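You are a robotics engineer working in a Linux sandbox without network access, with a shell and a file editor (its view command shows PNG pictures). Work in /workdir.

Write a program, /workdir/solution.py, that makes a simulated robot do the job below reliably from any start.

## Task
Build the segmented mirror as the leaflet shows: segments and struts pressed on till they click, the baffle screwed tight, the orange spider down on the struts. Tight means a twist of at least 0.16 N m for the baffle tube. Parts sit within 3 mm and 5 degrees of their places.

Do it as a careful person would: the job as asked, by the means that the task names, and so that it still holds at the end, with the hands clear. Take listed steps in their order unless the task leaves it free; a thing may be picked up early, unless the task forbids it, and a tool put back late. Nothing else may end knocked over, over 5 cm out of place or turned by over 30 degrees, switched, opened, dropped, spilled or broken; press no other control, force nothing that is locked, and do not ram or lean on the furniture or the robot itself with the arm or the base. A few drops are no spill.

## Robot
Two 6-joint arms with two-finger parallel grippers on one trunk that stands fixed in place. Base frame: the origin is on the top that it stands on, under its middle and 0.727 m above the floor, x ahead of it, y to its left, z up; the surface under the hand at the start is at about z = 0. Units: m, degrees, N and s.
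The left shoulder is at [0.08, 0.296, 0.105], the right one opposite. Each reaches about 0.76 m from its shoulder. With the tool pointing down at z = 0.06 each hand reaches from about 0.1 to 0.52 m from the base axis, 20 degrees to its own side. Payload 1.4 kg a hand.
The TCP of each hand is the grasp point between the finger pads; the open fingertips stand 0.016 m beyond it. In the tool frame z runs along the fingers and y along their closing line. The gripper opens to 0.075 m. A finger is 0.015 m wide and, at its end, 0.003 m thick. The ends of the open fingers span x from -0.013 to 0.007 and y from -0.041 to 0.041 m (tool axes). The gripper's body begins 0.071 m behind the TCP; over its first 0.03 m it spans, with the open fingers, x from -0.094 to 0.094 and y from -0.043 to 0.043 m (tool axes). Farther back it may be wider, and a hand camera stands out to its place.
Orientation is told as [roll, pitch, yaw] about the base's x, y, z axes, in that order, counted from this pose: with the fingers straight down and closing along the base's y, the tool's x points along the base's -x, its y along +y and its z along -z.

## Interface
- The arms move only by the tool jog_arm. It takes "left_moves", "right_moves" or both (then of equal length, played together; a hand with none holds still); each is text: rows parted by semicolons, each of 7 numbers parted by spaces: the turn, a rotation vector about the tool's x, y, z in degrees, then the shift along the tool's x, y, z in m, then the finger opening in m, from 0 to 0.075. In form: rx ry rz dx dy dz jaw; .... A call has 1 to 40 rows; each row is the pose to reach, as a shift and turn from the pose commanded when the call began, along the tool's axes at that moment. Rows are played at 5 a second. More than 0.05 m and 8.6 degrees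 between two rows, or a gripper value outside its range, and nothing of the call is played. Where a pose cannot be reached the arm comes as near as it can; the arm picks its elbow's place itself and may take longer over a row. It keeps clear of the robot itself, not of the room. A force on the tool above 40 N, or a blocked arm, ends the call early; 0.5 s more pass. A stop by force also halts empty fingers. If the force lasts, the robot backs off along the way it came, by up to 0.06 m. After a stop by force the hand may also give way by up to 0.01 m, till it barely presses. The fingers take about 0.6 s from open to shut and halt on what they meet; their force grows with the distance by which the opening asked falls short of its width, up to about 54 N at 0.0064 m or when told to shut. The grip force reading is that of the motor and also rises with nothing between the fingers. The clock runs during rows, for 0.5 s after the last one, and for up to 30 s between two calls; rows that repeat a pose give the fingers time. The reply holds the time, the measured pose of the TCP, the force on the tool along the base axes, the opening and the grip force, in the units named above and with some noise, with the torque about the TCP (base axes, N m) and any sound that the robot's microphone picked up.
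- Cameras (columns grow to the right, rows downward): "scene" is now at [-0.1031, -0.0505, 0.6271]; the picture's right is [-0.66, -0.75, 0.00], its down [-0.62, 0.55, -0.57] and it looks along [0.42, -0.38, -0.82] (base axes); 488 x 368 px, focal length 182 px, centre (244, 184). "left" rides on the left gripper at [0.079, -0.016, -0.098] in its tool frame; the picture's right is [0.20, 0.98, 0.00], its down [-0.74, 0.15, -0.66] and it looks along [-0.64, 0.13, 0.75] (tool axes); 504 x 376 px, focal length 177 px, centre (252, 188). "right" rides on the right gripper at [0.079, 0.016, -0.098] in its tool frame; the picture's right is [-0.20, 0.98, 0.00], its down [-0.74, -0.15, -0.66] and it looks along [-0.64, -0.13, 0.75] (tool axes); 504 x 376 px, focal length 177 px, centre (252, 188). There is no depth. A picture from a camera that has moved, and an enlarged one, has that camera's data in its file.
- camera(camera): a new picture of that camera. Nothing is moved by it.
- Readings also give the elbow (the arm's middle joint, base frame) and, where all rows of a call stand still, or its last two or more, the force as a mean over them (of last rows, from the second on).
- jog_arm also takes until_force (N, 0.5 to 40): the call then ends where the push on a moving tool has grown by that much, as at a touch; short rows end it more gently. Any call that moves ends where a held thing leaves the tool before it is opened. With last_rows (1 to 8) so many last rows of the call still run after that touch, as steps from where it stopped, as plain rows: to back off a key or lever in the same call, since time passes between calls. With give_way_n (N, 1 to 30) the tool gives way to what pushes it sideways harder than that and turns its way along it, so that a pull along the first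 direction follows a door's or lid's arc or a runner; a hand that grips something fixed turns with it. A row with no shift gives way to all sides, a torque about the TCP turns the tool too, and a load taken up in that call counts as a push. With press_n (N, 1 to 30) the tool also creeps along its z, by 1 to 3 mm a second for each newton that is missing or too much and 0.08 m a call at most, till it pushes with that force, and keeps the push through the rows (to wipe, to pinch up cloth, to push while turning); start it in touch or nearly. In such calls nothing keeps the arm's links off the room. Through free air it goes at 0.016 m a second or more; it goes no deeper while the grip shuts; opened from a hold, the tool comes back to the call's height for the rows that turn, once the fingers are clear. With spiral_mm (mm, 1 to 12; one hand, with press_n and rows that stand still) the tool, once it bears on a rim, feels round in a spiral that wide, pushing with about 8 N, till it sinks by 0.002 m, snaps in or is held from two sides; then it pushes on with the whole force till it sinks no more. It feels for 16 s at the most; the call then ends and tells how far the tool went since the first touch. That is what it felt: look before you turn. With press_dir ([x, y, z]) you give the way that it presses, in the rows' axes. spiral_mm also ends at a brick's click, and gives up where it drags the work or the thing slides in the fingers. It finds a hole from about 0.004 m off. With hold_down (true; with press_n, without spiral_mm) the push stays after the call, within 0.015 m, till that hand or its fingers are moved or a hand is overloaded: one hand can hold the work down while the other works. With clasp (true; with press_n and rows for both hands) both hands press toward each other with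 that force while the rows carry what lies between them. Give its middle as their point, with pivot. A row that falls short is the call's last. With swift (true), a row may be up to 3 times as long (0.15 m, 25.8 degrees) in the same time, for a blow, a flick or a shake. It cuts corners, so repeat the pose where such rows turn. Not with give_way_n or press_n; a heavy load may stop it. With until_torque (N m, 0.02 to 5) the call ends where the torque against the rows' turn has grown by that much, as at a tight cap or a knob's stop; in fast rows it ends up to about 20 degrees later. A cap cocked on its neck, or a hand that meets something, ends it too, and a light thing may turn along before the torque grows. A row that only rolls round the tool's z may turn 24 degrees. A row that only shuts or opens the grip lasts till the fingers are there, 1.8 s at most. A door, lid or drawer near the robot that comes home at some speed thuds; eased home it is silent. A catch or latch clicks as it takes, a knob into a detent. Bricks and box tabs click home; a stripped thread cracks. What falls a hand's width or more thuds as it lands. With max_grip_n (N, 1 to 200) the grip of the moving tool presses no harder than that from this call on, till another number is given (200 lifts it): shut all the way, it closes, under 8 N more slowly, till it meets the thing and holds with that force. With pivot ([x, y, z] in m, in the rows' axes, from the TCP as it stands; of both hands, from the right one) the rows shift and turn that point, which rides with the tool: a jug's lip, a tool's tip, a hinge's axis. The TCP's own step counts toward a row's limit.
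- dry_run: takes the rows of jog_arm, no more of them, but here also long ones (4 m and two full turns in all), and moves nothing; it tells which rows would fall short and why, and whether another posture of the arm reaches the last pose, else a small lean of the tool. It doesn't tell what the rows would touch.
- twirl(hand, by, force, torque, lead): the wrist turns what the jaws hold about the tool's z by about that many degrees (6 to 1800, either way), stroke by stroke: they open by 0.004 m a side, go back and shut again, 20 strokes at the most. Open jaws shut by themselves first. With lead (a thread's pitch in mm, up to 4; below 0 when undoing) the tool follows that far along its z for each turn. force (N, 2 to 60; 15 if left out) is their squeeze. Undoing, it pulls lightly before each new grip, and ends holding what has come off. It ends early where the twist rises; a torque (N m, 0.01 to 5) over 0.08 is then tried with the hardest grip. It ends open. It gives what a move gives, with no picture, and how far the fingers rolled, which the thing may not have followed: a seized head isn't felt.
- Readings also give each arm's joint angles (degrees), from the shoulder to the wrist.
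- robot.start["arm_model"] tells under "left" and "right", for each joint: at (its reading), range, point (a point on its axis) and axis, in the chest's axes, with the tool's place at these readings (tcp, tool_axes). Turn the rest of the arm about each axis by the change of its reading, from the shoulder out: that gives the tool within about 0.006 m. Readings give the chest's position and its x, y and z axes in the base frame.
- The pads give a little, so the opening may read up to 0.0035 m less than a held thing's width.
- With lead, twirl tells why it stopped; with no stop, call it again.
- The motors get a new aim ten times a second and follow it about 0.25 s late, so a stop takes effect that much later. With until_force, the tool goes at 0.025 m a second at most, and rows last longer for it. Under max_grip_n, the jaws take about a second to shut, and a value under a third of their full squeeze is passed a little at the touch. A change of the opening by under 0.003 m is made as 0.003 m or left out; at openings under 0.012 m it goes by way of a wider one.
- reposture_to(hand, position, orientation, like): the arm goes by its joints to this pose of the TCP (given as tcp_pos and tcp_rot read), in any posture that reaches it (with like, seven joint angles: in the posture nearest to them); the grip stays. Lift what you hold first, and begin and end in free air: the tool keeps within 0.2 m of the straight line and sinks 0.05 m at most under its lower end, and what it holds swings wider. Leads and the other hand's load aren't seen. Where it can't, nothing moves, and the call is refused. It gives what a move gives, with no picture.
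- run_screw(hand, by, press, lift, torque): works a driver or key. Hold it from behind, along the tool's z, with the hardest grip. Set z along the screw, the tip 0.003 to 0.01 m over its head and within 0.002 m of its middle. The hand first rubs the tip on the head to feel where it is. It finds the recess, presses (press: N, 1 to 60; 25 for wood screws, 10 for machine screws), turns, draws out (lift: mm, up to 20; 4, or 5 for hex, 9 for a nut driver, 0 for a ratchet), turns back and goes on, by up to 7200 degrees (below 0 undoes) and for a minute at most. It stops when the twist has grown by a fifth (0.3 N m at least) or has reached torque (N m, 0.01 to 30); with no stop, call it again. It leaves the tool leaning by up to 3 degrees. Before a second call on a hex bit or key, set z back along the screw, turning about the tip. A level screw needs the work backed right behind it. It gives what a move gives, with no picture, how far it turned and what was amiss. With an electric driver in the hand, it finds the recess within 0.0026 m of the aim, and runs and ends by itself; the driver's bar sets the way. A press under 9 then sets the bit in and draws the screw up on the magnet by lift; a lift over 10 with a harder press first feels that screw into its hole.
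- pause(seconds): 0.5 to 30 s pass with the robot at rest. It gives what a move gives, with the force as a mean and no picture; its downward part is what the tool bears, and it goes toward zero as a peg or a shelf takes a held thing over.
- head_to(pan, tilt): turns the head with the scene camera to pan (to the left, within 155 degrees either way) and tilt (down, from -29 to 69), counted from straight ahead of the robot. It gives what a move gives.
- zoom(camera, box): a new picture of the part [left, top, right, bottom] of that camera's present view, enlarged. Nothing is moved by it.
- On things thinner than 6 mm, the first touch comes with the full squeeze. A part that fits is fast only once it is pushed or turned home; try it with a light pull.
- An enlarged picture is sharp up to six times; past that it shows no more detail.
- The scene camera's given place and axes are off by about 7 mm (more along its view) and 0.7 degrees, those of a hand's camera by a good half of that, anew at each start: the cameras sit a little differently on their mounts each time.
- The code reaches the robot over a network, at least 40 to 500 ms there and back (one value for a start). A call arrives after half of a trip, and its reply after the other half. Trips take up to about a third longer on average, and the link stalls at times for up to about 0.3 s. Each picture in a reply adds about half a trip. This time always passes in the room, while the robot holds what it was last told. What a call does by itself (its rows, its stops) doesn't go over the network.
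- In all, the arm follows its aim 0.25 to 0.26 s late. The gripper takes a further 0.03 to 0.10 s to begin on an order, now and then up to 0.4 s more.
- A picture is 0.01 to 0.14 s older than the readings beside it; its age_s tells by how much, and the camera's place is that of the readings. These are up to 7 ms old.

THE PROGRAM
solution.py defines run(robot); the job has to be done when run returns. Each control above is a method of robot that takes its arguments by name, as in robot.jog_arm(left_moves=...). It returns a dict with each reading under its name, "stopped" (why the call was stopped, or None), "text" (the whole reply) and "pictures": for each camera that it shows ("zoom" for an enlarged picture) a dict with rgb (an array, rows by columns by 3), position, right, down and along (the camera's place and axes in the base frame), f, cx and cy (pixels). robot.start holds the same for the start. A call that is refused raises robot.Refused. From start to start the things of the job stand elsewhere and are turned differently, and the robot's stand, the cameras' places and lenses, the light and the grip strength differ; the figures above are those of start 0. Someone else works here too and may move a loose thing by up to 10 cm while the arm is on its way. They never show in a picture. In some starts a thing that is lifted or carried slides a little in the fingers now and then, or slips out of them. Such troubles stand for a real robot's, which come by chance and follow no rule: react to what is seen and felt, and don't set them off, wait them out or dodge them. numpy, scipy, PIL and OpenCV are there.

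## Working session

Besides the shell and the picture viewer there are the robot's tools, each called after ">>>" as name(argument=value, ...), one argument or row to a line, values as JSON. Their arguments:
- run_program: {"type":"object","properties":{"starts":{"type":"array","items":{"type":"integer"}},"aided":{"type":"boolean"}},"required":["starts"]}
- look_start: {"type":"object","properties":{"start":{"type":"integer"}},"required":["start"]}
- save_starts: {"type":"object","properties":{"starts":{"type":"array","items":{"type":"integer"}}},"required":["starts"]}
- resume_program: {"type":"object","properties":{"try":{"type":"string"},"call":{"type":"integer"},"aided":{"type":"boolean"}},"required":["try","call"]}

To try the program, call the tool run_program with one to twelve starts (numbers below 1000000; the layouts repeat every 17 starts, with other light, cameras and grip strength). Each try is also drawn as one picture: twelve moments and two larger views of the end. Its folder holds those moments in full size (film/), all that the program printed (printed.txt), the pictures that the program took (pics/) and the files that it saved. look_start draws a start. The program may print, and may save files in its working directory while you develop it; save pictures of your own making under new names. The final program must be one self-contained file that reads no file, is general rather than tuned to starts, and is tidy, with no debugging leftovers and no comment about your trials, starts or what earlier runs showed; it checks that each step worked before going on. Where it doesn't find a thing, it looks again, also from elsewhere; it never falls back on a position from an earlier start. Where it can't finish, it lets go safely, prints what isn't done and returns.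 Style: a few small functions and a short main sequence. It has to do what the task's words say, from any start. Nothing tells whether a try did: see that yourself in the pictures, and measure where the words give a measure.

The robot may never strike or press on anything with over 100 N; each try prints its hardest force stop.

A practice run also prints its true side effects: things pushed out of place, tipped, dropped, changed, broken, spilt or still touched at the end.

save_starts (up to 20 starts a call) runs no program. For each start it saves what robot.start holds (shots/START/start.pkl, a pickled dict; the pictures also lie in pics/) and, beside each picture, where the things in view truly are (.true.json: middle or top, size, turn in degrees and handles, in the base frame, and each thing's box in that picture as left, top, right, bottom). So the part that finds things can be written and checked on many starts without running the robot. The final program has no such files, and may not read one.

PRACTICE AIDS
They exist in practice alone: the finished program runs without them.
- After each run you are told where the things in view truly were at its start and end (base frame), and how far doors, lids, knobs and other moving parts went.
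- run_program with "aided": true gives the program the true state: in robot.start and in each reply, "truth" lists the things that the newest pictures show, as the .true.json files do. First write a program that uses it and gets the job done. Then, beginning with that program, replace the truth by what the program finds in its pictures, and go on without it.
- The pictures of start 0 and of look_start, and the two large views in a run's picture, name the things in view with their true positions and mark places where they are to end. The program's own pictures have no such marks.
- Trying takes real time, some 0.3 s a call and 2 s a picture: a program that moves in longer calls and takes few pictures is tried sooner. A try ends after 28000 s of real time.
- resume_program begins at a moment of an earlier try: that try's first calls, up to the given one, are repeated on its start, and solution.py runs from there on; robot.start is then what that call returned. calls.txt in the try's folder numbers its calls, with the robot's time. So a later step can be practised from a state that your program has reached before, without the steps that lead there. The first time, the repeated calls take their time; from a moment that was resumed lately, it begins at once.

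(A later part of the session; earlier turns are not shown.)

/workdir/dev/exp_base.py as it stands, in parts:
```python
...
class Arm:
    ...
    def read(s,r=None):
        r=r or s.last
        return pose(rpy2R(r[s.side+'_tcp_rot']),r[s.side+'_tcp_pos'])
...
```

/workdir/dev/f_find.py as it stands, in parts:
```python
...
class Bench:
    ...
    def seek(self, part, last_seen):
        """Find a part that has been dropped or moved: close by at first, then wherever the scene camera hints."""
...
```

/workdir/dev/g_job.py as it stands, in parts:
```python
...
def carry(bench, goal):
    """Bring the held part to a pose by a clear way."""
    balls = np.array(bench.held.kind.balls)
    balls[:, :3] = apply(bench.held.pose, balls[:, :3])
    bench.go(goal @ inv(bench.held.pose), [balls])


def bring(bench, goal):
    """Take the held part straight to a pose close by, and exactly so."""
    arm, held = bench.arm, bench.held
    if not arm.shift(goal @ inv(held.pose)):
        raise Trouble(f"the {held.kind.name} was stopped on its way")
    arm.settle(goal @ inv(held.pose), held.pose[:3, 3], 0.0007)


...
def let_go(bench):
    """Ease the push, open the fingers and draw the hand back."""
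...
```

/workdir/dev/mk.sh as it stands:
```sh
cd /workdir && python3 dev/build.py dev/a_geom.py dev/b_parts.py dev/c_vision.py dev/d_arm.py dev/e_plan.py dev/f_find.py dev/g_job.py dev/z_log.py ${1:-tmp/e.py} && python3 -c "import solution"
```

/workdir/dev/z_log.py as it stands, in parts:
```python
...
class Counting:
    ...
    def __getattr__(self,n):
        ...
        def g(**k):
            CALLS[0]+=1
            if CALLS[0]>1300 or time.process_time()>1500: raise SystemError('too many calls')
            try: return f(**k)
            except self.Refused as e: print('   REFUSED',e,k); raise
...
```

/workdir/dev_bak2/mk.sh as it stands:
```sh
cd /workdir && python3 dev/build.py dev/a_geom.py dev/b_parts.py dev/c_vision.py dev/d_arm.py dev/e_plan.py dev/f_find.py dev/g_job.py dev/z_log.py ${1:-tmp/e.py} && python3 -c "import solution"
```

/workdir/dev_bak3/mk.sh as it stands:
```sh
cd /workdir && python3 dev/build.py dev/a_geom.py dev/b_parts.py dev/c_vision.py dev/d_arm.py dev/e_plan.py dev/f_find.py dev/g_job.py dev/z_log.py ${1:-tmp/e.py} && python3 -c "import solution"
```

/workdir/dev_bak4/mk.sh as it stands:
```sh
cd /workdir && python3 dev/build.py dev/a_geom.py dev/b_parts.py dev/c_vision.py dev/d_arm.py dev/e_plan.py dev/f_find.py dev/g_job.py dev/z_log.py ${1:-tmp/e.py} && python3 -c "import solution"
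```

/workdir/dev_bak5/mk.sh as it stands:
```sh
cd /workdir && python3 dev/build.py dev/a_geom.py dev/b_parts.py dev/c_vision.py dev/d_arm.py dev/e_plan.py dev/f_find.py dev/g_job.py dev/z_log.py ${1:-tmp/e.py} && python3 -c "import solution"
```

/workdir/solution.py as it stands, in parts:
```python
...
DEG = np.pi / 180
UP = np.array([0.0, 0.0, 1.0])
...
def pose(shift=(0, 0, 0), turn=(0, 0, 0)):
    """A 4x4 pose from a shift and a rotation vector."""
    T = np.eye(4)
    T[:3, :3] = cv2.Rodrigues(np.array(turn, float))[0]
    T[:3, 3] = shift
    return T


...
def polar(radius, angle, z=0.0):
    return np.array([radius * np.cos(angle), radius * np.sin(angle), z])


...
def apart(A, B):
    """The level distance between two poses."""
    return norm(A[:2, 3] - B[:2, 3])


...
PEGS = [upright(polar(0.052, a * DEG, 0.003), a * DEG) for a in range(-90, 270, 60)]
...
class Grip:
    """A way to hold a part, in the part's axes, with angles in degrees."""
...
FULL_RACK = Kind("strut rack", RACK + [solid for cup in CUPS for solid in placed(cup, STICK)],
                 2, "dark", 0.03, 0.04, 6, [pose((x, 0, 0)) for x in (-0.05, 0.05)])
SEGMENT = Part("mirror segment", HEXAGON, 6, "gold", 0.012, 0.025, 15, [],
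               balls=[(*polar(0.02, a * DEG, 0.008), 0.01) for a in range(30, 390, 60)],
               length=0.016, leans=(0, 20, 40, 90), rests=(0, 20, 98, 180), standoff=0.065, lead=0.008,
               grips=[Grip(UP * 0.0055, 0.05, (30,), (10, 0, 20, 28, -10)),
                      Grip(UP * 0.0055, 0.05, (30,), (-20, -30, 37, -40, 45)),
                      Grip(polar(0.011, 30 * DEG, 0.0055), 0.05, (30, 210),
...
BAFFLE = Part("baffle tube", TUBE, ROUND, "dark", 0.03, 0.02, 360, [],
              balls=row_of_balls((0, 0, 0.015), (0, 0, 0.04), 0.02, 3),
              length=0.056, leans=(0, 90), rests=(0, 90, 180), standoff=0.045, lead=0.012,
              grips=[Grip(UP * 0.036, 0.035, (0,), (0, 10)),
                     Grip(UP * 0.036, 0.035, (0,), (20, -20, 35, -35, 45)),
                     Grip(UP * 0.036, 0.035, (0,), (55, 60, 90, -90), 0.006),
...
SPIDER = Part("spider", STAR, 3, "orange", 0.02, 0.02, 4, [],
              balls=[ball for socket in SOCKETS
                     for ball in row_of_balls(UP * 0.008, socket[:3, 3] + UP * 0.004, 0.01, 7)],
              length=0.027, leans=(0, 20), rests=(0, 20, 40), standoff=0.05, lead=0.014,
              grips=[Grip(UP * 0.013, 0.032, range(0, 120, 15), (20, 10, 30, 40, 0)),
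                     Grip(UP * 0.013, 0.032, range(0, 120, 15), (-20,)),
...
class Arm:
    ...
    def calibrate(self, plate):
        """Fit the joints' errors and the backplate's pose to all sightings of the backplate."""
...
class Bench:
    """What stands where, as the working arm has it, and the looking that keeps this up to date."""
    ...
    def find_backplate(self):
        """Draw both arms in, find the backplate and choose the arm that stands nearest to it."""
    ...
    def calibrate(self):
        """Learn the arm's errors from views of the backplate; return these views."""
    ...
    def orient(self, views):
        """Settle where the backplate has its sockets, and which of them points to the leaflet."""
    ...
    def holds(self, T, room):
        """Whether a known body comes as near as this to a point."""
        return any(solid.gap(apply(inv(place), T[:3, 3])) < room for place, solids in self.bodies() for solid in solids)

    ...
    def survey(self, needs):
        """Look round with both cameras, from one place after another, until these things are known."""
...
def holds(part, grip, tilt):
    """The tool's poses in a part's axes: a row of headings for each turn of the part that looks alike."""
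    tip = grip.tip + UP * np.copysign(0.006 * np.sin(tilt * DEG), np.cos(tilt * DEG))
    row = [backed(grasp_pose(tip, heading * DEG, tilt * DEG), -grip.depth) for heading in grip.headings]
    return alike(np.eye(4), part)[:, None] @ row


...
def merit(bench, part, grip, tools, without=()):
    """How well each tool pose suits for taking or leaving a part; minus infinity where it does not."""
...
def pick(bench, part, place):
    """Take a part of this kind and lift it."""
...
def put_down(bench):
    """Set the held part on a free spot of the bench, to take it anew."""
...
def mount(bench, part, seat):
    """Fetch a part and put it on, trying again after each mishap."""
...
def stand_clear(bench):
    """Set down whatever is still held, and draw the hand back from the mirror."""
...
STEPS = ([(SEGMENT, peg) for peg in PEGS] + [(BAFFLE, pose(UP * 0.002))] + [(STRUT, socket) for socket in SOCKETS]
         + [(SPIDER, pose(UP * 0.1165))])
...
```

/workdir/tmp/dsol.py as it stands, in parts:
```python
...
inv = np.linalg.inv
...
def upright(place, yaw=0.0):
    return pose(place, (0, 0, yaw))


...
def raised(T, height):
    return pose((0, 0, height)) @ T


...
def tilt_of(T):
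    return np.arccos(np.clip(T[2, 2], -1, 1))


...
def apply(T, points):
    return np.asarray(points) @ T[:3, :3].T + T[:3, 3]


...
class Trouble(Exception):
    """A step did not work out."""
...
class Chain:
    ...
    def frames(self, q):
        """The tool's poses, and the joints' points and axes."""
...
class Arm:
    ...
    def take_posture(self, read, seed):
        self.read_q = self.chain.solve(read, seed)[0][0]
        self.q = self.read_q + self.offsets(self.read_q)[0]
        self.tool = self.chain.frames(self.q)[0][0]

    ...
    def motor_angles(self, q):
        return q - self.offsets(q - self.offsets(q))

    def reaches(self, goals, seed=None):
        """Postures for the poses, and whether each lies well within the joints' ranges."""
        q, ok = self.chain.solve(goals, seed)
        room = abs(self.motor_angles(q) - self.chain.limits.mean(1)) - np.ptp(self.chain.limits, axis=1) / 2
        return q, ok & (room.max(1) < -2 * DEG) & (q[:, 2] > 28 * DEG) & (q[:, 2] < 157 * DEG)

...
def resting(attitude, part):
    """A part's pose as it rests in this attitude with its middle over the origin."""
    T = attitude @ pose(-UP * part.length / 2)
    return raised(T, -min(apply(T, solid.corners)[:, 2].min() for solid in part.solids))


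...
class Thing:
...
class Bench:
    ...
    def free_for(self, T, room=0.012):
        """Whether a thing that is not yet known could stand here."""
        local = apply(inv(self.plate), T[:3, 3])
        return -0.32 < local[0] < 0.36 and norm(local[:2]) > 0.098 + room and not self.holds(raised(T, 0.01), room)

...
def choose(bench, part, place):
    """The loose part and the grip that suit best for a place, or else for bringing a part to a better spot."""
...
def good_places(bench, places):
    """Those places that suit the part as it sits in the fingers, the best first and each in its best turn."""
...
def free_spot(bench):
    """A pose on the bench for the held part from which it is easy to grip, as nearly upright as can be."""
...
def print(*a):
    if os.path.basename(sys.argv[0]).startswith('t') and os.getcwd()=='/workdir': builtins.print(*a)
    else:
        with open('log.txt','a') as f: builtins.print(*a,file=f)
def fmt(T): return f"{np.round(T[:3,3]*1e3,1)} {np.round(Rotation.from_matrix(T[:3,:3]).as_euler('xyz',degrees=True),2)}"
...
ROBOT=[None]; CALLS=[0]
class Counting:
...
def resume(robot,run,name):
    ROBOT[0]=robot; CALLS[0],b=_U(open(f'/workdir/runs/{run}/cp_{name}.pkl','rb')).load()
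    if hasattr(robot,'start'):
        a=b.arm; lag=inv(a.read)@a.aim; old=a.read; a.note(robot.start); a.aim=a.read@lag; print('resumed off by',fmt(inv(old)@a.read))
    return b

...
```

View /workdir/runs/063_start518/film.png

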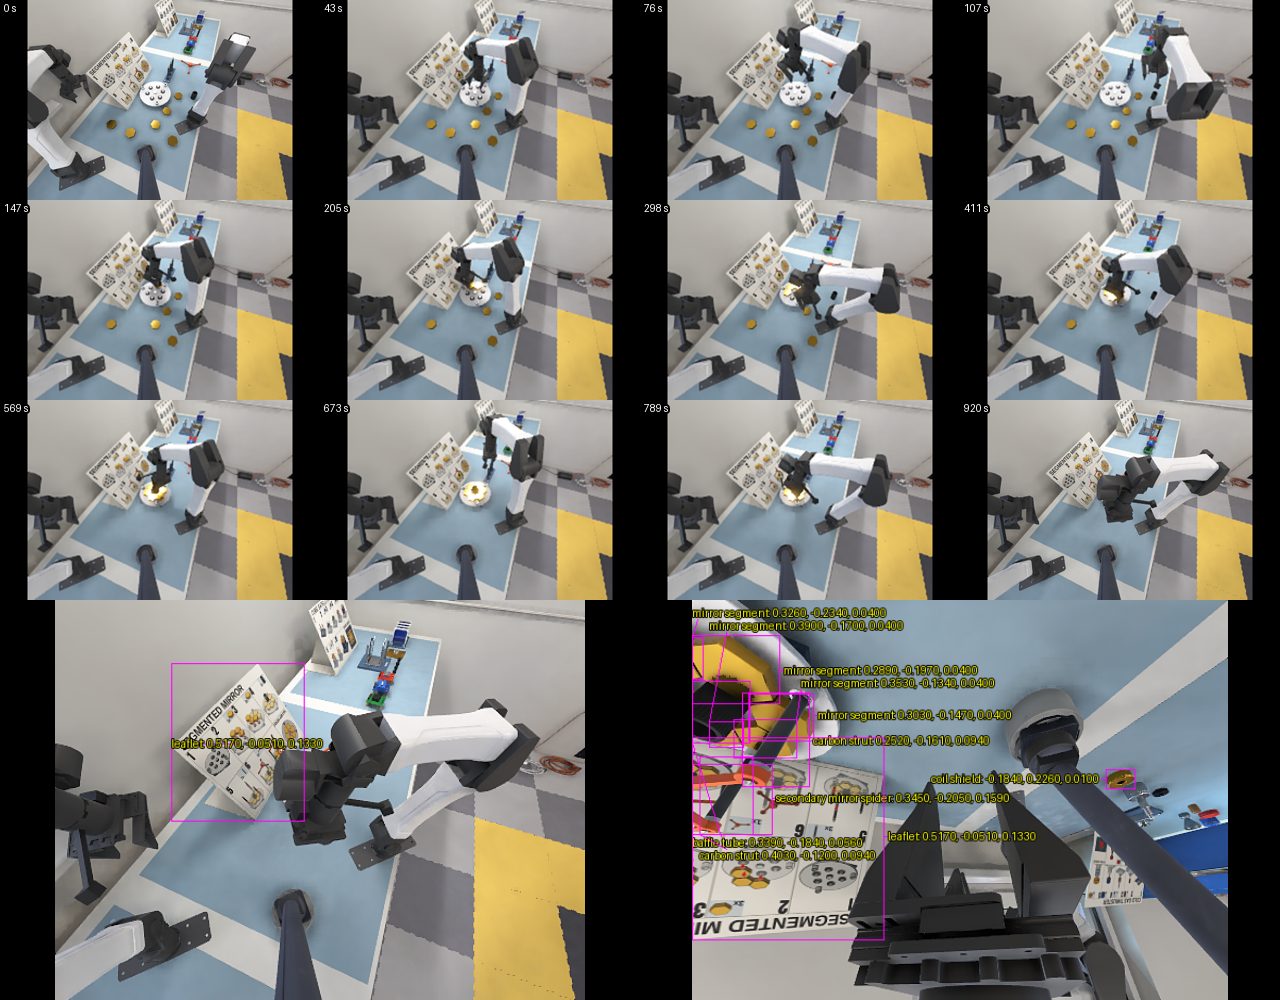

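View /workdir/runs/063_start522/film.png

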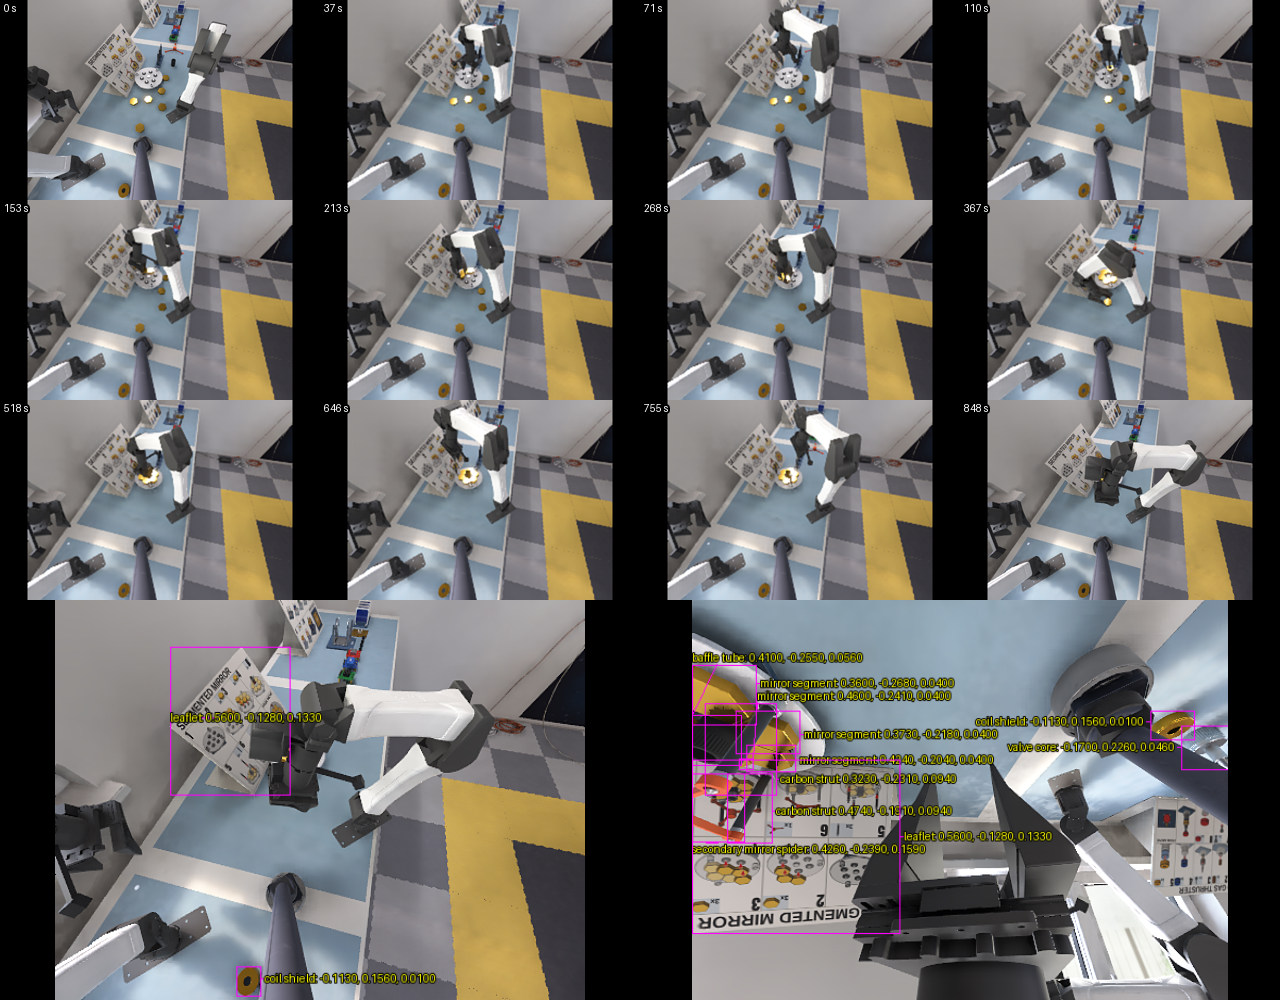

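>>> run_program(
  starts=[523,524,525,526,527,528],
)

```text
start 523: the program ran to its end; ended at 846 s after 538 calls; force stops 0; side effects: none; picture: runs/064_start523/film.png
truly, at the start (base frame, m): secondary mirror spider middle [0.125, 0.107, 0.014], turned -146.0 degrees; mirror segment middle [0.404, -0.147, 0.008], turned 112.0 degrees; mirror segment middle [0.445, -0.331, 0.008], turned -172.0 degrees; mirror segment middle [0.505, -0.454, 0.008], turned 151.0 degrees; mirror segment middle [0.572, -0.285, 0.008], turned 106.0 degrees; mirror segment middle [0.34, -0.446, 0.008], turned 128.0 degrees; baffle tube middle [0.244, -0.133, 0.028], turned 146.0 degrees; carbon strut middle [0.194, -0.166, 0.069], turned 135.0 degrees; carbon strut middle [0.159, -0.131, 0.069], turned 135.0 degrees; carbon strut middle [0.124, -0.095, 0.069], turned 135.0 degrees; leaflet middle [0.229, -0.562, 0.133], turned 134.0 degrees
truly, at the end (base frame, m): secondary mirror spider middle [0.281, -0.327, 0.159], turned 135.0 degrees; mirror segment middle [0.31, -0.261, 0.04], turned -165.0 degrees; mirror segment middle [0.26, -0.274, 0.04], turned 75.0 degrees; mirror segment middle [0.247, -0.325, 0.04], turned 135.0 degrees; mirror segment middle [0.284, -0.361, 0.04], turned 135.0 degrees; mirror segment middle [0.347, -0.298, 0.04], turned -45.0 degrees; mirror segment middle [0.334, -0.348, 0.04], turned -165.0 degrees; baffle tube middle [0.297, -0.311, 0.056], turned 89.0 degrees; carbon strut middle [0.274, -0.224, 0.094], turned 118.0 degrees; carbon strut middle [0.233, -0.375, 0.094], turned 75.0 degrees; carbon strut middle [0.384, -0.334, 0.094], turned 60.0 degrees; computer board middle [-0.051, 0.164, 0.02],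 turned 130.0 degrees; battery board middle [-0.131, 0.244, 0.022], turned 139.0 degrees; leaflet middle [0.229, -0.562, 0.133], turned 134.0 degrees
the mirror segment was not where it had been; trying again
the arm was stopped on its way; trying again
The mirror is built.

start 524: the program ran to its end; ended at 850 s after 605 calls; force stops 0; side effects: none; picture: runs/064_start524/film.png
truly, at the start (base frame, m): secondary mirror spider middle [0.524, -0.612, 0.014], turned 149.0 degrees; mirror segment middle [0.333, -0.407, 0.008], turned 105.0 degrees; mirror segment middle [0.395, -0.477, 0.008], turned 177.0 degrees; mirror segment middle [0.191, -0.242, 0.008], turned 25.0 degrees; mirror segment middle [0.235, -0.143, 0.008], turned 49.0 degrees; mirror segment middle [0.358, 0.076, 0.008], turned -87.0 degrees; mirror segment middle [0.24, -0.36, 0.008], turned 155.0 degrees; baffle tube middle [0.704, -0.386, 0.028], turned -161.0 degrees; carbon strut middle [0.513, -0.4, 0.069], turned -45.0 degrees; carbon strut middle [0.548, -0.435, 0.069], turned -45.0 degrees; carbon strut middle [0.583, -0.47, 0.069], turned -45.0 degrees; leaflet middle [0.574, -0.103, 0.133], turned -37.0 degrees
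truly, at the end (base frame, m): secondary mirror spider middle [0.416, -0.276, 0.159], turned -165.0 degrees; mirror segment middle [0.373, -0.218, 0.04], turned 135.0 degrees; mirror segment middle [0.447, -0.291, 0.04], turned -165.0 degrees; mirror segment middle [0.36, -0.268, 0.04], turned -45.0 degrees; mirror segment middle [0.46, -0.241, 0.04], turned 75.0 degrees; mirror segment middle [0.397, -0.305, 0.04], turned -165.0 degrees; mirror segment middle [0.424, -0.204, 0.04], turned 135.0 degrees; baffle tube middle [0.41, -0.255, 0.056], turned -155.0 degrees; carbon strut middle [0.474, -0.191, 0.094], turned -15.0 degrees; carbon strut middle [0.323, -0.231, 0.094], turned -15.0 degrees; carbon strut middle [0.433, -0.341, 0.094], turned -32.0 degrees; coil shield middle [-0.113, 0.156, 0.01], turned -45.0 degrees; valve core middle [-0.17, 0.226, 0.046], turned -45.0 degrees
the mirror segment is not in the fingers; trying again
the backplate cannot be made out; trying again
The mirror is built.

start 525: the program ran to its end; ended at 698 s after 504 calls; force stops 0; side effects: none; picture: runs/064_start525/film.png
truly, at the start (base frame, m): secondary mirror spider middle [0.562, -0.651, 0.014], turned -179.0 degrees; mirror segment middle [0.152, -0.172, 0.008], turned 149.0 degrees; mirror segment middle [0.251, -0.06, 0.008], turned -154.0 degrees; mirror segment middle [0.092, -0.091, 0.008], turned -3.0 degrees; mirror segment middle [0.274, -0.28, 0.008], turned 46.0 degrees; mirror segment middle [0.362, -0.135, 0.008], turned -41.0 degrees; mirror segment middle [0.137, 0.002, 0.008], turned -78.0 degrees; baffle tube middle [0.385, -0.375, 0.028], turned -155.0 degrees; carbon strut middle [0.513, -0.4, 0.069], turned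 -45.0 degrees; carbon strut middle [0.548, -0.435, 0.069], turned -45.0 degrees; carbon strut middle [0.583, -0.47, 0.069], turned -45.0 degrees; leaflet middle [0.51, -0.033, 0.133], turned -47.0 degrees; coil shield middle [-0.113, 0.156, 0.01], turned -45.0 degrees
truly, at the end (base frame, m): secondary mirror spider middle [0.417, -0.276, 0.159], turned -165.0 degrees; mirror segment middle [0.373, -0.218, 0.04], turned -165.0 degrees; mirror segment middle [0.447, -0.291, 0.04], turned 135.0 degrees; mirror segment middle [0.424, -0.204, 0.04], turned -45.0 degrees; mirror segment middle [0.397, -0.305, 0.04], turned 15.0 degrees; mirror segment middle [0.36, -0.268, 0.04], turned 134.0 degrees; mirror segment middle [0.46, -0.241, 0.04], turned -105.0 degrees; baffle tube middle [0.41, -0.255, 0.056], turned -138.0 degrees; carbon strut middle [0.474, -0.191, 0.094], turned 0.0 degrees; carbon strut middle [0.323, -0.231, 0.094], turned -14.0 degrees; carbon strut middle [0.433, -0.341, 0.094], turned -30.0 degrees; coil shield middle [-0.113, 0.156, 0.01], turned -45.0 degrees; leaflet middle [0.51, -0.033, 0.133], turned -47.0 degrees; valve core middle [-0.17, 0.226, 0.046], turned -45.0 degrees
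the mirror segment has turned in the fingers; trying again
The mirror is built.

start 526: the program ran to its end; ended at 891 s after 633 calls; force stops 0; side effects: none; picture: runs/064_start526/film.png
truly, at the start (base frame, m): secondary mirror spider middle [0.618, -0.625, 0.014], turned 81.0 degrees; mirror segment middle [0.376, -0.415, 0.008], turned -8.0 degrees; mirror segment middle [0.318, -0.064, 0.008], turned 23.0 degrees; mirror segment middle [0.25, -0.171, 0.008], turned -63.0 degrees; mirror segment middle [0.259, 0.02, 0.008], turned -104.0 degrees; mirror segment middle [0.204, -0.319, 0.008], turned 156.0 degrees; mirror segment middle [0.105, -0.1, 0.008], turned -158.0 degrees; baffle tube middle [0.395, -0.517, 0.028], turned -86.0 degrees; carbon strut middle [0.513, -0.4, 0.069], turned -45.0 degrees; carbon strut middle [0.548, -0.435, 0.069], turned -45.0 degrees; carbon strut middle [0.583, -0.47, 0.069], turned -45.0 degrees
truly, at the end (base frame, m): secondary mirror spider middle [0.416, -0.276, 0.159], turned -165.0 degrees; mirror segment middle [0.424, -0.204, 0.04], turned 15.0 degrees; mirror segment middle [0.447, -0.291, 0.04], turned -45.0 degrees; mirror segment middle [0.36, -0.268, 0.04], turned -44.0 degrees; mirror segment middle [0.46, -0.241, 0.04], turned -105.0 degrees; mirror segment middle [0.373, -0.218, 0.04], turned -165.0 degrees; baffle tube middle [0.41, -0.255, 0.056], turned -58.0 degrees; carbon strut middle [0.474, -0.191, 0.094], turned 0.0 degrees; carbon strut middle [0.323, -0.231, 0.094], turned -16.0 degrees; carbon strut middle [0.433, -0.341, 0.094], turned -31.0 degrees; coil shield middle [-0.113, 0.156, 0.01], turned -45.0 degrees; valve core middle [-0.17, 0.226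, 0.046], turned -45.0 degrees
the mirror segment was not where it had been; trying again
the mirror segment is not in the fingers; trying again
the spider is not in the fingers; trying again
The mirror is built.

start 527: the program ran to its end; ended at 978 s after 631 calls; force stops 0; side effects: none; picture: runs/064_start527/film.png
truly, at the start (base frame, m): secondary mirror spider middle [0.473, -0.652, 0.014], turned 180.0 degrees; mirror segment middle [-0.014, -0.18, 0.008], turned 178.0 degrees; mirror segment middle [0.122, -0.182, 0.008], turned 161.0 degrees; mirror segment middle [0.349, -0.119, 0.008], turned 1.0 degrees; mirror segment middle [0.269, -0.387, 0.008], turned 45.0 degrees; mirror segment middle [0.22, -0.319, 0.008], turned -142.0 degrees; mirror segment middle [0.159, -0.047, 0.008], turned 178.0 degrees; baffle tube middle [0.682, -0.499, 0.028], turned -168.0 degrees; carbon strut middle [0.583, -0.47, 0.069], turned -45.0 degrees; leaflet middle [0.633, -0.156, 0.133], turned -51.0 degrees
truly, at the end (base frame, m): secondary mirror spider middle [0.416, -0.277, 0.159], turned -165.0 degrees; mirror segment middle [0.36, -0.268, 0.04], turned 135.0 degrees; mirror segment middle [0.397, -0.305, 0.04], turned 135.0 degrees; mirror segment middle [0.424, -0.204, 0.04], turned -105.0 degrees; mirror segment middle [0.46, -0.241, 0.04], turned 135.0 degrees; mirror segment middle [0.373, -0.218, 0.04], turned -105.0 degrees; mirror segment middle [0.447, -0.291, 0.04], turned 75.0 degrees; baffle tube middle [0.41, -0.255, 0.056], turned -160.0 degrees; carbon strut middle [0.474, -0.191, 0.094], turned 0.0 degrees; carbon strut middle [0.323, -0.231, 0.094], turned -15.0 degrees; carbon strut middle [0.433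, -0.341, 0.094], turned -33.0 degrees; coil shield middle [-0.113, 0.156, 0.01], turned -45.0 degrees; valve core middle [-0.17, 0.226, 0.046], turned -45.0 degrees
The mirror is built.

start 528: the program ran to its end; ended at 874 s after 511 calls; force stops 0; side effects: none; picture: runs/064_start528/film.png
truly, at the start (base frame, m): secondary mirror spider middle [0.429, -0.556, 0.014], turned 114.0 degrees; mirror segment middle [0.282, -0.052, 0.008], turned -124.0 degrees; mirror segment middle [0.219, 0.014, 0.008], turned -151.0 degrees; mirror segment middle [0.2, -0.321, 0.008], turned 29.0 degrees; mirror segment middle [0.149, -0.048, 0.008], turned 2.0 degrees; mirror segment middle [-0.042, -0.1, 0.008], turned -137.0 degrees; mirror segment middle [0.139, -0.179, 0.008], turned -74.0 degrees; baffle tube middle [0.279, -0.395, 0.028], turned 179.0 degrees; carbon strut middle [0.442, -0.329, 0.069], turned -45.0 degrees; carbon strut middle [0.477, -0.364, 0.069], turned -45.0 degrees; carbon strut middle [0.513, -0.4, 0.069], turned -45.0 degrees; leaflet middle [0.542, -0.062, 0.133], turned -53.0 degrees
truly, at the end (base frame, m): secondary mirror spider middle [0.345, -0.205, 0.159], turned -165.0 degrees; mirror segment middle [0.353, -0.134, 0.04], turned 135.0 degrees; mirror segment middle [0.376, -0.221, 0.04], turned 135.0 degrees; mirror segment middle [0.289, -0.197, 0.04], turned 135.0 degrees; mirror segment middle [0.39, -0.17, 0.04], turned -46.0 degrees; mirror segment middle [0.326, -0.234, 0.04], turned 135.0 degrees; mirror segment middle [0.303, -0.147, 0.04], turned -45.0 degrees; baffle tube middle [0.339, -0.184, 0.056], turned -152.0 degrees; carbon strut middle [0.403, -0.12, 0.094], turned 15.0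 degrees; carbon strut middle [0.253, -0.161, 0.094], turned 15.0 degrees; carbon strut middle [0.363, -0.271, 0.094], turned -30.0 degrees; coil shield middle [-0.184, 0.226, 0.01], turned -45.0 degrees
The mirror is built.
```

```bash
cd /workdir; python3 - <<'EOF'
import glob,cv2,numpy as np
rows=[]
for r in ('063_start518','063_start522','064_start526'):
    fs=sorted(glob.glob(f'runs/{r}/pics/*.png'),key=lambda f:int(f.split('/')[-1].split('_')[0]))
    ims=[]
    for f in (fs[-8],fs[-3],fs[-1]):
        im=cv2.resize(cv2.imread(f),(504,376)); cv2.putText(im,r[4:]+' '+f.split('/')[-1][:3],(4,16),0,0.55,(0,255,255),2); ims.append(im)
    rows.append(np.hstack(ims))
cv2.imwrite('tmp/a.png',np.vstack(rows))
EOF
cat > tmp/e_flip.py <<'EOF'
def run(robot):
    global VERB, easy_to_take; VERB=False
    robot=ROBOT[0]=Counting(robot); b=None
    try:
        b=Bench(robot)
        b.find_backplate(); b.orient(b.calibrate())
        b.survey({FULL_RACK:1,SEGMENT:6,BAFFLE:1,SPIDER:1})
        other=copy.copy(SEGMENT)
        segs=sorted([t for t in b.loose if t.kind is SEGMENT],key=lambda t: abs(apart(t.pose,pose(b.arm.chain.base))-0.3))
        for t in segs[1:]: t.kind=other
        G,Rs,easy=SEGMENT.grips,SEGMENT.rests,easy_to_take
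        side=Grip(polar(0.011,30*DEG,0.0055),0.05,(30,210),(60,-55,52)); head=Grip(UP*0.0105,0.05,(30,),(-130,140))
        for grip,rest,nxt in ((side,98,head),(head,180,None)):
            SEGMENT.grips,SEGMENT.rests=[grip],(rest,)
            easy_to_take=(lambda bench,part,place: any(merit(bench,part,nxt,place@holds(part,nxt,t)).max()>-1 for t in nxt.tilts)) if nxt else (lambda *a: True)
            pick(b,SEGMENT,b.plate@PEGS[0]); put_down(b)
        SEGMENT.grips,SEGMENT.rests,easy_to_take=G,Rs,easy
        print('=== laid on its head; call',CALLS[0],[fmt(t.pose) for t in b.loose if t.kind is SEGMENT])
        mount(b,*STEPS[0]); print('=== mounted; call',CALLS[0]); stand_clear(b)
    except Trouble as t: print('FAILED',t)
EOF
sh dev/mk.sh tmp/e_flip.py; wc -l solution.py
```

```text
1702 solution.py
```

View /workdir/tmp/a.png

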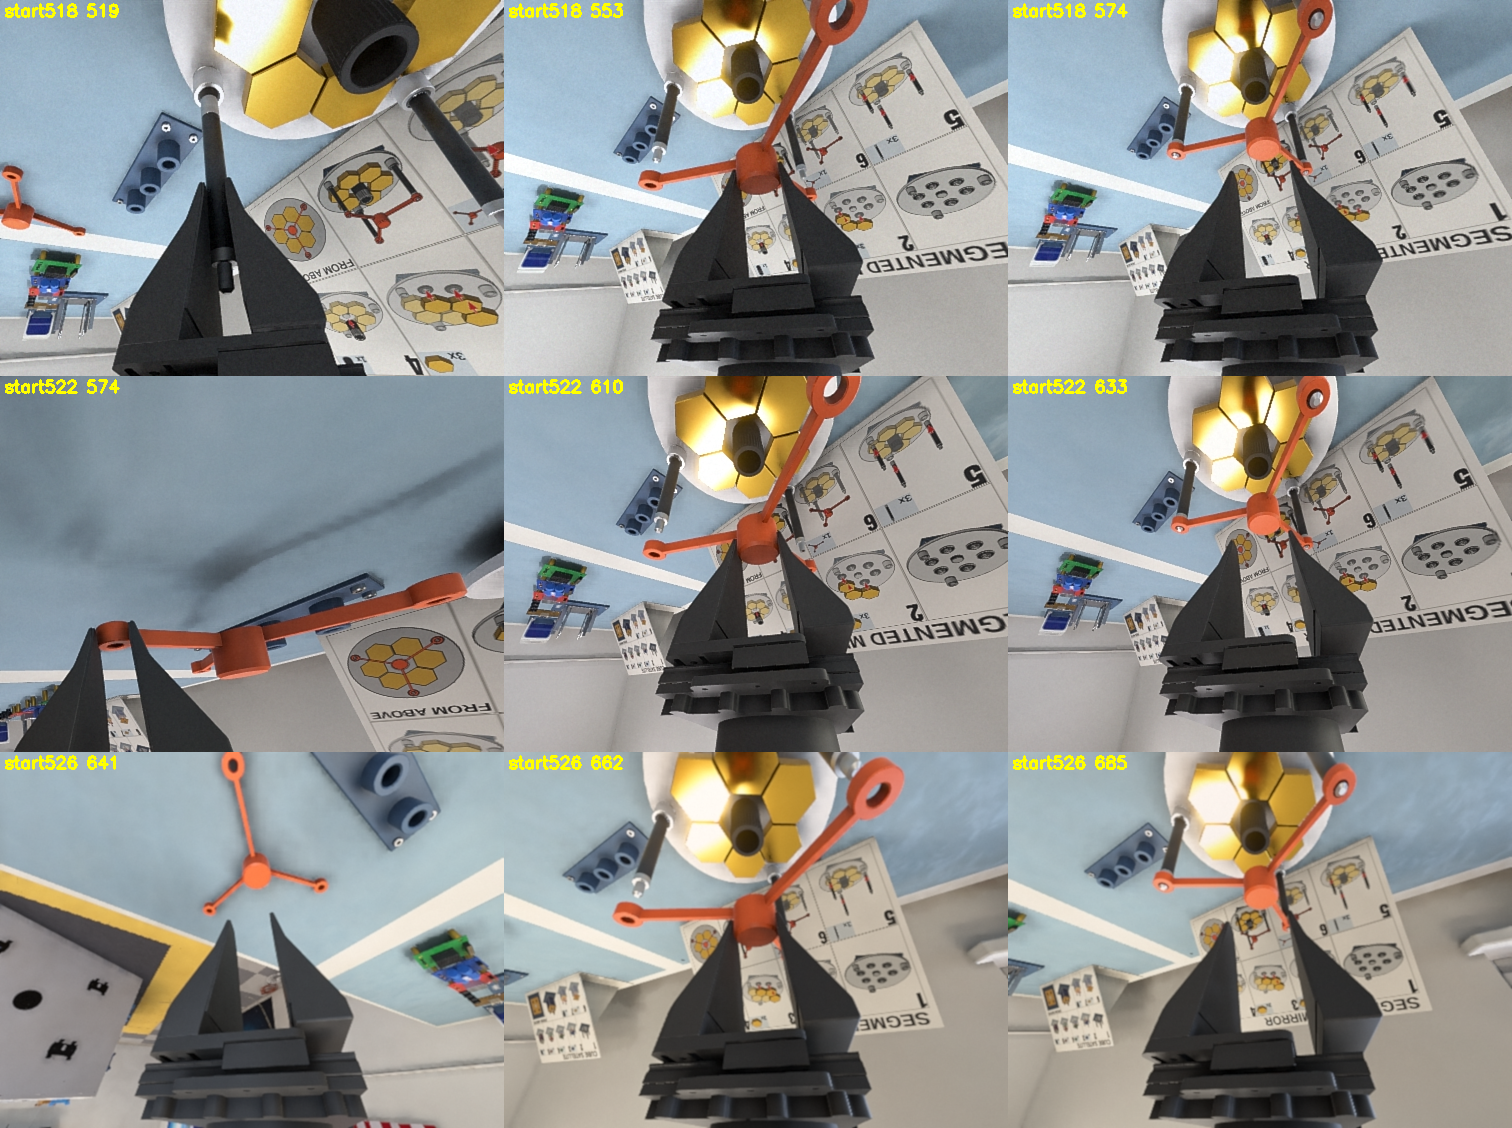

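>>> run_program(
  starts=[512,515],
  aided=true,
)

```text
start 512: the program ran to its end; ended at 120 s after 66 calls; force stops 0; side effects: none; picture: runs/065_start512/film.png
truly, at the start (base frame, m): secondary mirror spider middle [0.492, -0.609, 0.014], turned -174.0 degrees; mirror segment middle [0.169, 0.064, 0.008], turned -65.0 degrees; mirror segment middle [0.32, -0.135, 0.008], turned 53.0 degrees; mirror segment middle [0.319, -0.392, 0.008], turned 100.0 degrees; mirror segment middle [0.264, -0.047, 0.008], turned -121.0 degrees; mirror segment middle [0.163, -0.184, 0.008], turned 53.0 degrees; mirror segment middle [0.071, -0.12, 0.008], turned 94.0 degrees; baffle tube middle [0.382, -0.45, 0.028], turned 160.0 degrees; carbon strut middle [0.513, -0.4, 0.069], turned -45.0 degrees; carbon strut middle [0.548, -0.435, 0.069], turned -45.0 degrees; carbon strut middle [0.583, -0.47, 0.069], turned -45.0 degrees
truly, at the end (base frame, m): secondary mirror spider middle [0.492, -0.609, 0.014], turned -174.0 degrees; mirror segment middle [0.169, 0.064, 0.008], turned -65.0 degrees; mirror segment middle [0.264, -0.203, 0.025], turned 180.0 degrees; mirror segment middle [0.319, -0.392, 0.008], turned 100.0 degrees; mirror segment middle [0.264, -0.047, 0.008], turned -121.0 degrees; mirror segment middle [0.163, -0.184, 0.008], turned 53.0 degrees; mirror segment middle [0.071, -0.12, 0.008], turned 94.0 degrees; baffle tube middle [0.382, -0.45, 0.028], turned 160.0 degrees; carbon strut middle [0.513, -0.4, 0.069], turned -45.0 degrees; carbon strut middle [0.548, -0.435, 0.069], turned -45.0 degrees; carbon strut middle [0.583, -0.47, 0.069], turned -45.0 degrees; leaflet middle [0.62, -0.119, 0.133], turned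 -45.0 degrees

start 515: the program ran to its end; ended at 70 s after 44 calls; force stops 0; side effects: sm segment5 is still touched; picture: runs/065_start515/film.png
truly, at the start (base frame, m): secondary mirror spider middle [0.596, 0.358, 0.014], turned 98.0 degrees; mirror segment middle [0.103, 0.162, 0.008], turned -139.0 degrees; mirror segment middle [0.425, 0.162, 0.008], turned -42.0 degrees; mirror segment middle [0.298, -0.048, 0.008], turned 104.0 degrees; mirror segment middle [0.23, 0.198, 0.008], turned 28.0 degrees; mirror segment middle [0.34, 0.103, 0.008], turned -43.0 degrees; mirror segment middle [0.258, 0.045, 0.008], turned 154.0 degrees; baffle tube middle [0.392, 0.516, 0.028], turned -89.0 degrees; carbon strut middle [0.47, 0.442, 0.069], turned 45.0 degrees; carbon strut middle [0.506, 0.477, 0.069], turned 45.0 degrees; carbon strut middle [0.541, 0.513, 0.069], turned 45.0 degrees; leaflet middle [0.224, 0.578, 0.133], turned 48.0 degrees
truly, at the end (base frame, m): secondary mirror spider middle [0.596, 0.358, 0.014], turned 98.0 degrees; mirror segment middle [0.103, 0.162, 0.008], turned -139.0 degrees; mirror segment middle [0.425, 0.162, 0.008], turned -42.0 degrees; mirror segment middle [0.298, -0.048, 0.008], turned 104.0 degrees; mirror segment middle [0.23, 0.198, 0.008], turned 28.0 degrees; mirror segment middle [0.34, 0.103, 0.008], turned -43.0 degrees; mirror segment middle [0.256, 0.046, 0.04], turned 154.0 degrees; baffle tube middle [0.392, 0.516, 0.028], turned -89.0 degrees; carbon strut middle [0.47, 0.442, 0.069], turned 45.0 degrees; carbon strut middle [0.506, 0.477, 0.069], turned 45.0 degrees; carbon strut middle [0.541, 0.513, 0.069], turned 45.0 degrees; coil shield middle [-0.085, -0.184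, 0.01], turned 45.0 degrees; valve core middle [-0.156, -0.24, 0.046], turned 45.0 degrees
```

```bash
cd /workdir; cp tmp/final_v4.py solution.py; for r in $(ls -d runs/* | tail -2); do echo == $r; grep -v "lower \[\|fallen\|press\|plate\| baffle tube \| strut rack \|^    mirror segment\| spider " $r/log.txt | cut -c1-200 | tail -60; done
```

```text
== runs/065_start512
    fingers [ 1.8 -0.9  3.3] [ 0.  0. -0.] 0.7540867880785787 0.7718631178722914
    parity [1397, 1083]
    leaflet [253.5 -51.9 -29. ] [  0.   0. -90.] 0.36379293298455184 356.15328135465336 [7, 10, 39, 48, 92, 130]
  choose mirror segment [ 314.1 -133.8    0.2] [-0.39 -0.14 53.3 ] tilt 52 score -0.06
    locate [2.4 2.8 1.2] [0.4  0.14 0.2 ] 0.99 131.99999999466505 0.95
    locate [-0.7 -1.7  0.4] [-0.    0.   -0.24] 0.84 102.99999999505553 0.7
    held 3 [-0.1 -0.4  0.1] [-0.33  1.05  0.02] 0.92 117.99999999340798 [86, 84, 75, 87] SLID
  put_down [ 255.9 -204.4   26.8] [  99.22   29.68 -162.41]
    held 0 [-1.  -0.   1.6] [ 0.15  0.17 -0.19] 0.94 118.99999999408267 [111, 106, 95, 91] 
== checkpoint seek1 call 66 clock 119.4
FAILED no mirror segment can be gripped
== runs/065_start515
    fingers [ 1.2 -1.4 -3.6] [ 0.  0. -0.] 0.7560127630343941 0.7382812500017304
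    parity [1593, 1263]
    leaflet [ 247.5 -102.7  -29. ] [  0.   0. -90.] 0.36047917403513363 167.9832950787519 [14, 16, 20, 23, 26, 61]
  choose mirror segment [272.2  45.1  -0. ] [ 0.14 -0.02 34.08] tilt 52 score -2.8
    locate [-0.2 -1.7  2. ] [-0.13  0.02  0.95] 0.99 114.99999999420073 0.92
    locate [0.3 0.6 0.3] [-0.    0.    0.06] 0.99 100.9999999944586 0.93
    held 1 [ 1.  -0.2 -0.3] [ 0.02  0.08 -0.63] 0.80 85.99999999624997 [65, 68, 61, 65] 
FAILED there is no spot to put the mirror segment down
```

```bash
cd /workdir; cat > tmp/e_flip.py <<'EOF'
def run(robot):
    global VERB, easy_to_take; VERB=False
    robot=ROBOT[0]=Counting(robot); b=None
    try:
        b=Bench(robot)
        b.find_backplate(); b.orient(b.calibrate())
        b.survey({FULL_RACK:1,SEGMENT:6,BAFFLE:1,SPIDER:1})
        other=copy.copy(SEGMENT)
        G,Rs,easy=SEGMENT.grips,SEGMENT.rests,easy_to_take
        SEGMENT.grips,SEGMENT.rests=[Grip(polar(0.011,30*DEG,0.0055),0.05,(30,210),(60,))],(125,120,115)
        easy_to_take=lambda *a: True
        pick(b,SEGMENT,b.plate@PEGS[0])
        for t in b.loose:
            if t.kind is SEGMENT: t.kind=other
        put_down(b)
        SEGMENT.grips,SEGMENT.rests,easy_to_take=G,Rs,easy
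        print('=== laid; call',CALLS[0],[fmt(t.pose) for t in b.loose if t.kind is SEGMENT])
        mount(b,*STEPS[0]); print('=== mounted; call',CALLS[0]); stand_clear(b)
    except Trouble as t: print('FAILED',t)
EOF
cat > tmp/t_flip6.py <<'EOF'
import sys,time; sys.path.insert(0,'/workdir/tmp')
import dsol; from dsol import *
class R: Refused=KeyError
b=resume(R(),'061_start512','0'); arm=b.arm
def setq(tool):
    q=arm.reaches(tool)[0]; q=arm.motor_angles(q)[0]; arm.read=arm.aim=arm.chain.frames(q)[0][0]; arm.take_posture(arm.read,q)
SEGMENT.grips,SEGMENT.rests=[Grip(polar(0.011,30*DEG,0.0055),0.05,(30,210),(60,))],(125,120,115)
dsol.easy_to_take=lambda *a: True
thing,b.grip,hold=choose(b,SEGMENT,b.plate@PEGS[0])
b.loose.remove(thing); b.held=Thing(SEGMENT,inv(hold)); setq(raised(thing.pose@hold,0.033))
place=free_spot(b); print(fmt(place),tilt_of(place)/DEG)
EOF
time timeout 100 python3 tmp/t_flip6.py 2>&1 | tail -4
```

```text
                      ~~~~~~^^^^^^^^^^^^^^^^^^^^^^^^^^^
  File "/workdir/tmp/dsol.py", line 1183, in choose
    raise Trouble(f"no {part.name} can be gripped")
dsol.Trouble: no mirror segment can be gripped
real	0m0.523s
user	0m0.771s
sys	0m0.045s
```

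```bash
cd /workdir; cat > tmp/flipper.py <<'EOF'
def topple_place(b):
    arm=b.arm
    spots=[upright(arm.chain.base+polar(r,a),a) for r in np.arange(0.22,0.47,0.04) for a in np.radians(range(-100,101,8))]
    spots=[T for T in spots if b.free_for(T,0.05) and abs(apply(inv(b.plate),T[:3,3])[0]+0.03)<0.13]
    spots=sorted(spots,key=lambda T:apart(T,arm.tool))[:10]
    for rise in (0.004,0.012,0.02):
      for lean in (130,120):
        att=[resting(upright((0,0,0),s*DEG)@pose(turn=(0,lean*DEG,0)),SEGMENT) for s in range(0,360,15)]
        for T in spots:
            for p in good_places(b,np.array([raised(T@a,rise) for a in att])): return p
EOF
cat > tmp/t_flip6.py <<'EOF'
import sys,time; sys.path.insert(0,'/workdir/tmp')
import dsol; from dsol import *
exec(open('/workdir/tmp/flipper.py').read())
class R: Refused=KeyError
b=resume(R(),'061_start512','0'); arm=b.arm
def setq(tool):
    q=arm.reaches(tool)[0]; q=arm.motor_angles(q)[0]; arm.read=arm.aim=arm.chain.frames(q)[0][0]; arm.take_posture(arm.read,q)
SEGMENT.grips=[Grip(polar(0.011,30*DEG,0.0055),0.05,(30,210),(int(sys.argv[1]),))]
thing,b.grip,hold=choose(b,SEGMENT,b.plate@PEGS[0])
b.loose.remove(thing); b.held=Thing(SEGMENT,inv(hold)); setq(raised(thing.pose@hold,0.033))
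place=topple_place(b); print(fmt(place),tilt_of(place)/DEG)
EOF
(time timeout 100 python3 tmp/t_flip6.py 52 2>&1 | tail -2) & (time timeout 100 python3 tmp/t_flip6.py -48 2>&1 | tail -2); wait
```

```text
  choose mirror segment [ 314.3 -391.6    0.1] [-0.38 -0.22 41.05] tilt -48 score -2.18
[ 472.8 -517.5   49.4] [-123.69   25.66   60.9 ] 119.99999999999999
                                   ~^^^^^^
TypeError: 'NoneType' object is not subscriptable
real	0m4.951s
user	0m5.000s
sys	0m0.045s

real	0m5.831s
user	0m5.601s
sys	0m0.054s
```

```bash
cd /workdir; cat tmp/flipper.py > tmp/e_flip.py; cat >> tmp/e_flip.py <<'EOF'
def run(robot):
    global VERB; VERB=False
    robot=ROBOT[0]=Counting(robot); b=None
    try:
        b=Bench(robot)
        b.find_backplate(); b.orient(b.calibrate())
        b.survey({FULL_RACK:1,SEGMENT:6,BAFFLE:1,SPIDER:1})
        other=copy.copy(SEGMENT); G=SEGMENT.grips
        SEGMENT.grips=[Grip(polar(0.011,30*DEG,0.0055),0.05,(30,210),(-48,-55))]
        pick(b,SEGMENT,b.plate@PEGS[0]); SEGMENT.grips=G
        for t in b.loose:
            if t.kind is SEGMENT: t.kind=other
        place=topple_place(b)
        if place is None: raise Trouble('no place to topple')
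        carry(b,raised(place,0.03)); bring(b,place); let_go(b)
        b.seek(SEGMENT,upright(place[:3,3]*(1,1,0)))
        print('=== laid; call',CALLS[0],[fmt(t.pose) for t in b.loose if t.kind is SEGMENT])
        mount(b,*STEPS[0]); print('=== mounted; call',CALLS[0]); stand_clear(b)
    except Trouble as t: print('FAILED',t)
EOF
sed -i 's/CALLS\[0\]>1300/CALLS[0]>330/' dev/z_log.py; sh dev/mk.sh tmp/e_flip.py; sed -i 's/CALLS\[0\]>330/CALLS[0]>1300/' dev/z_log.py
```

```text
(no output)
```

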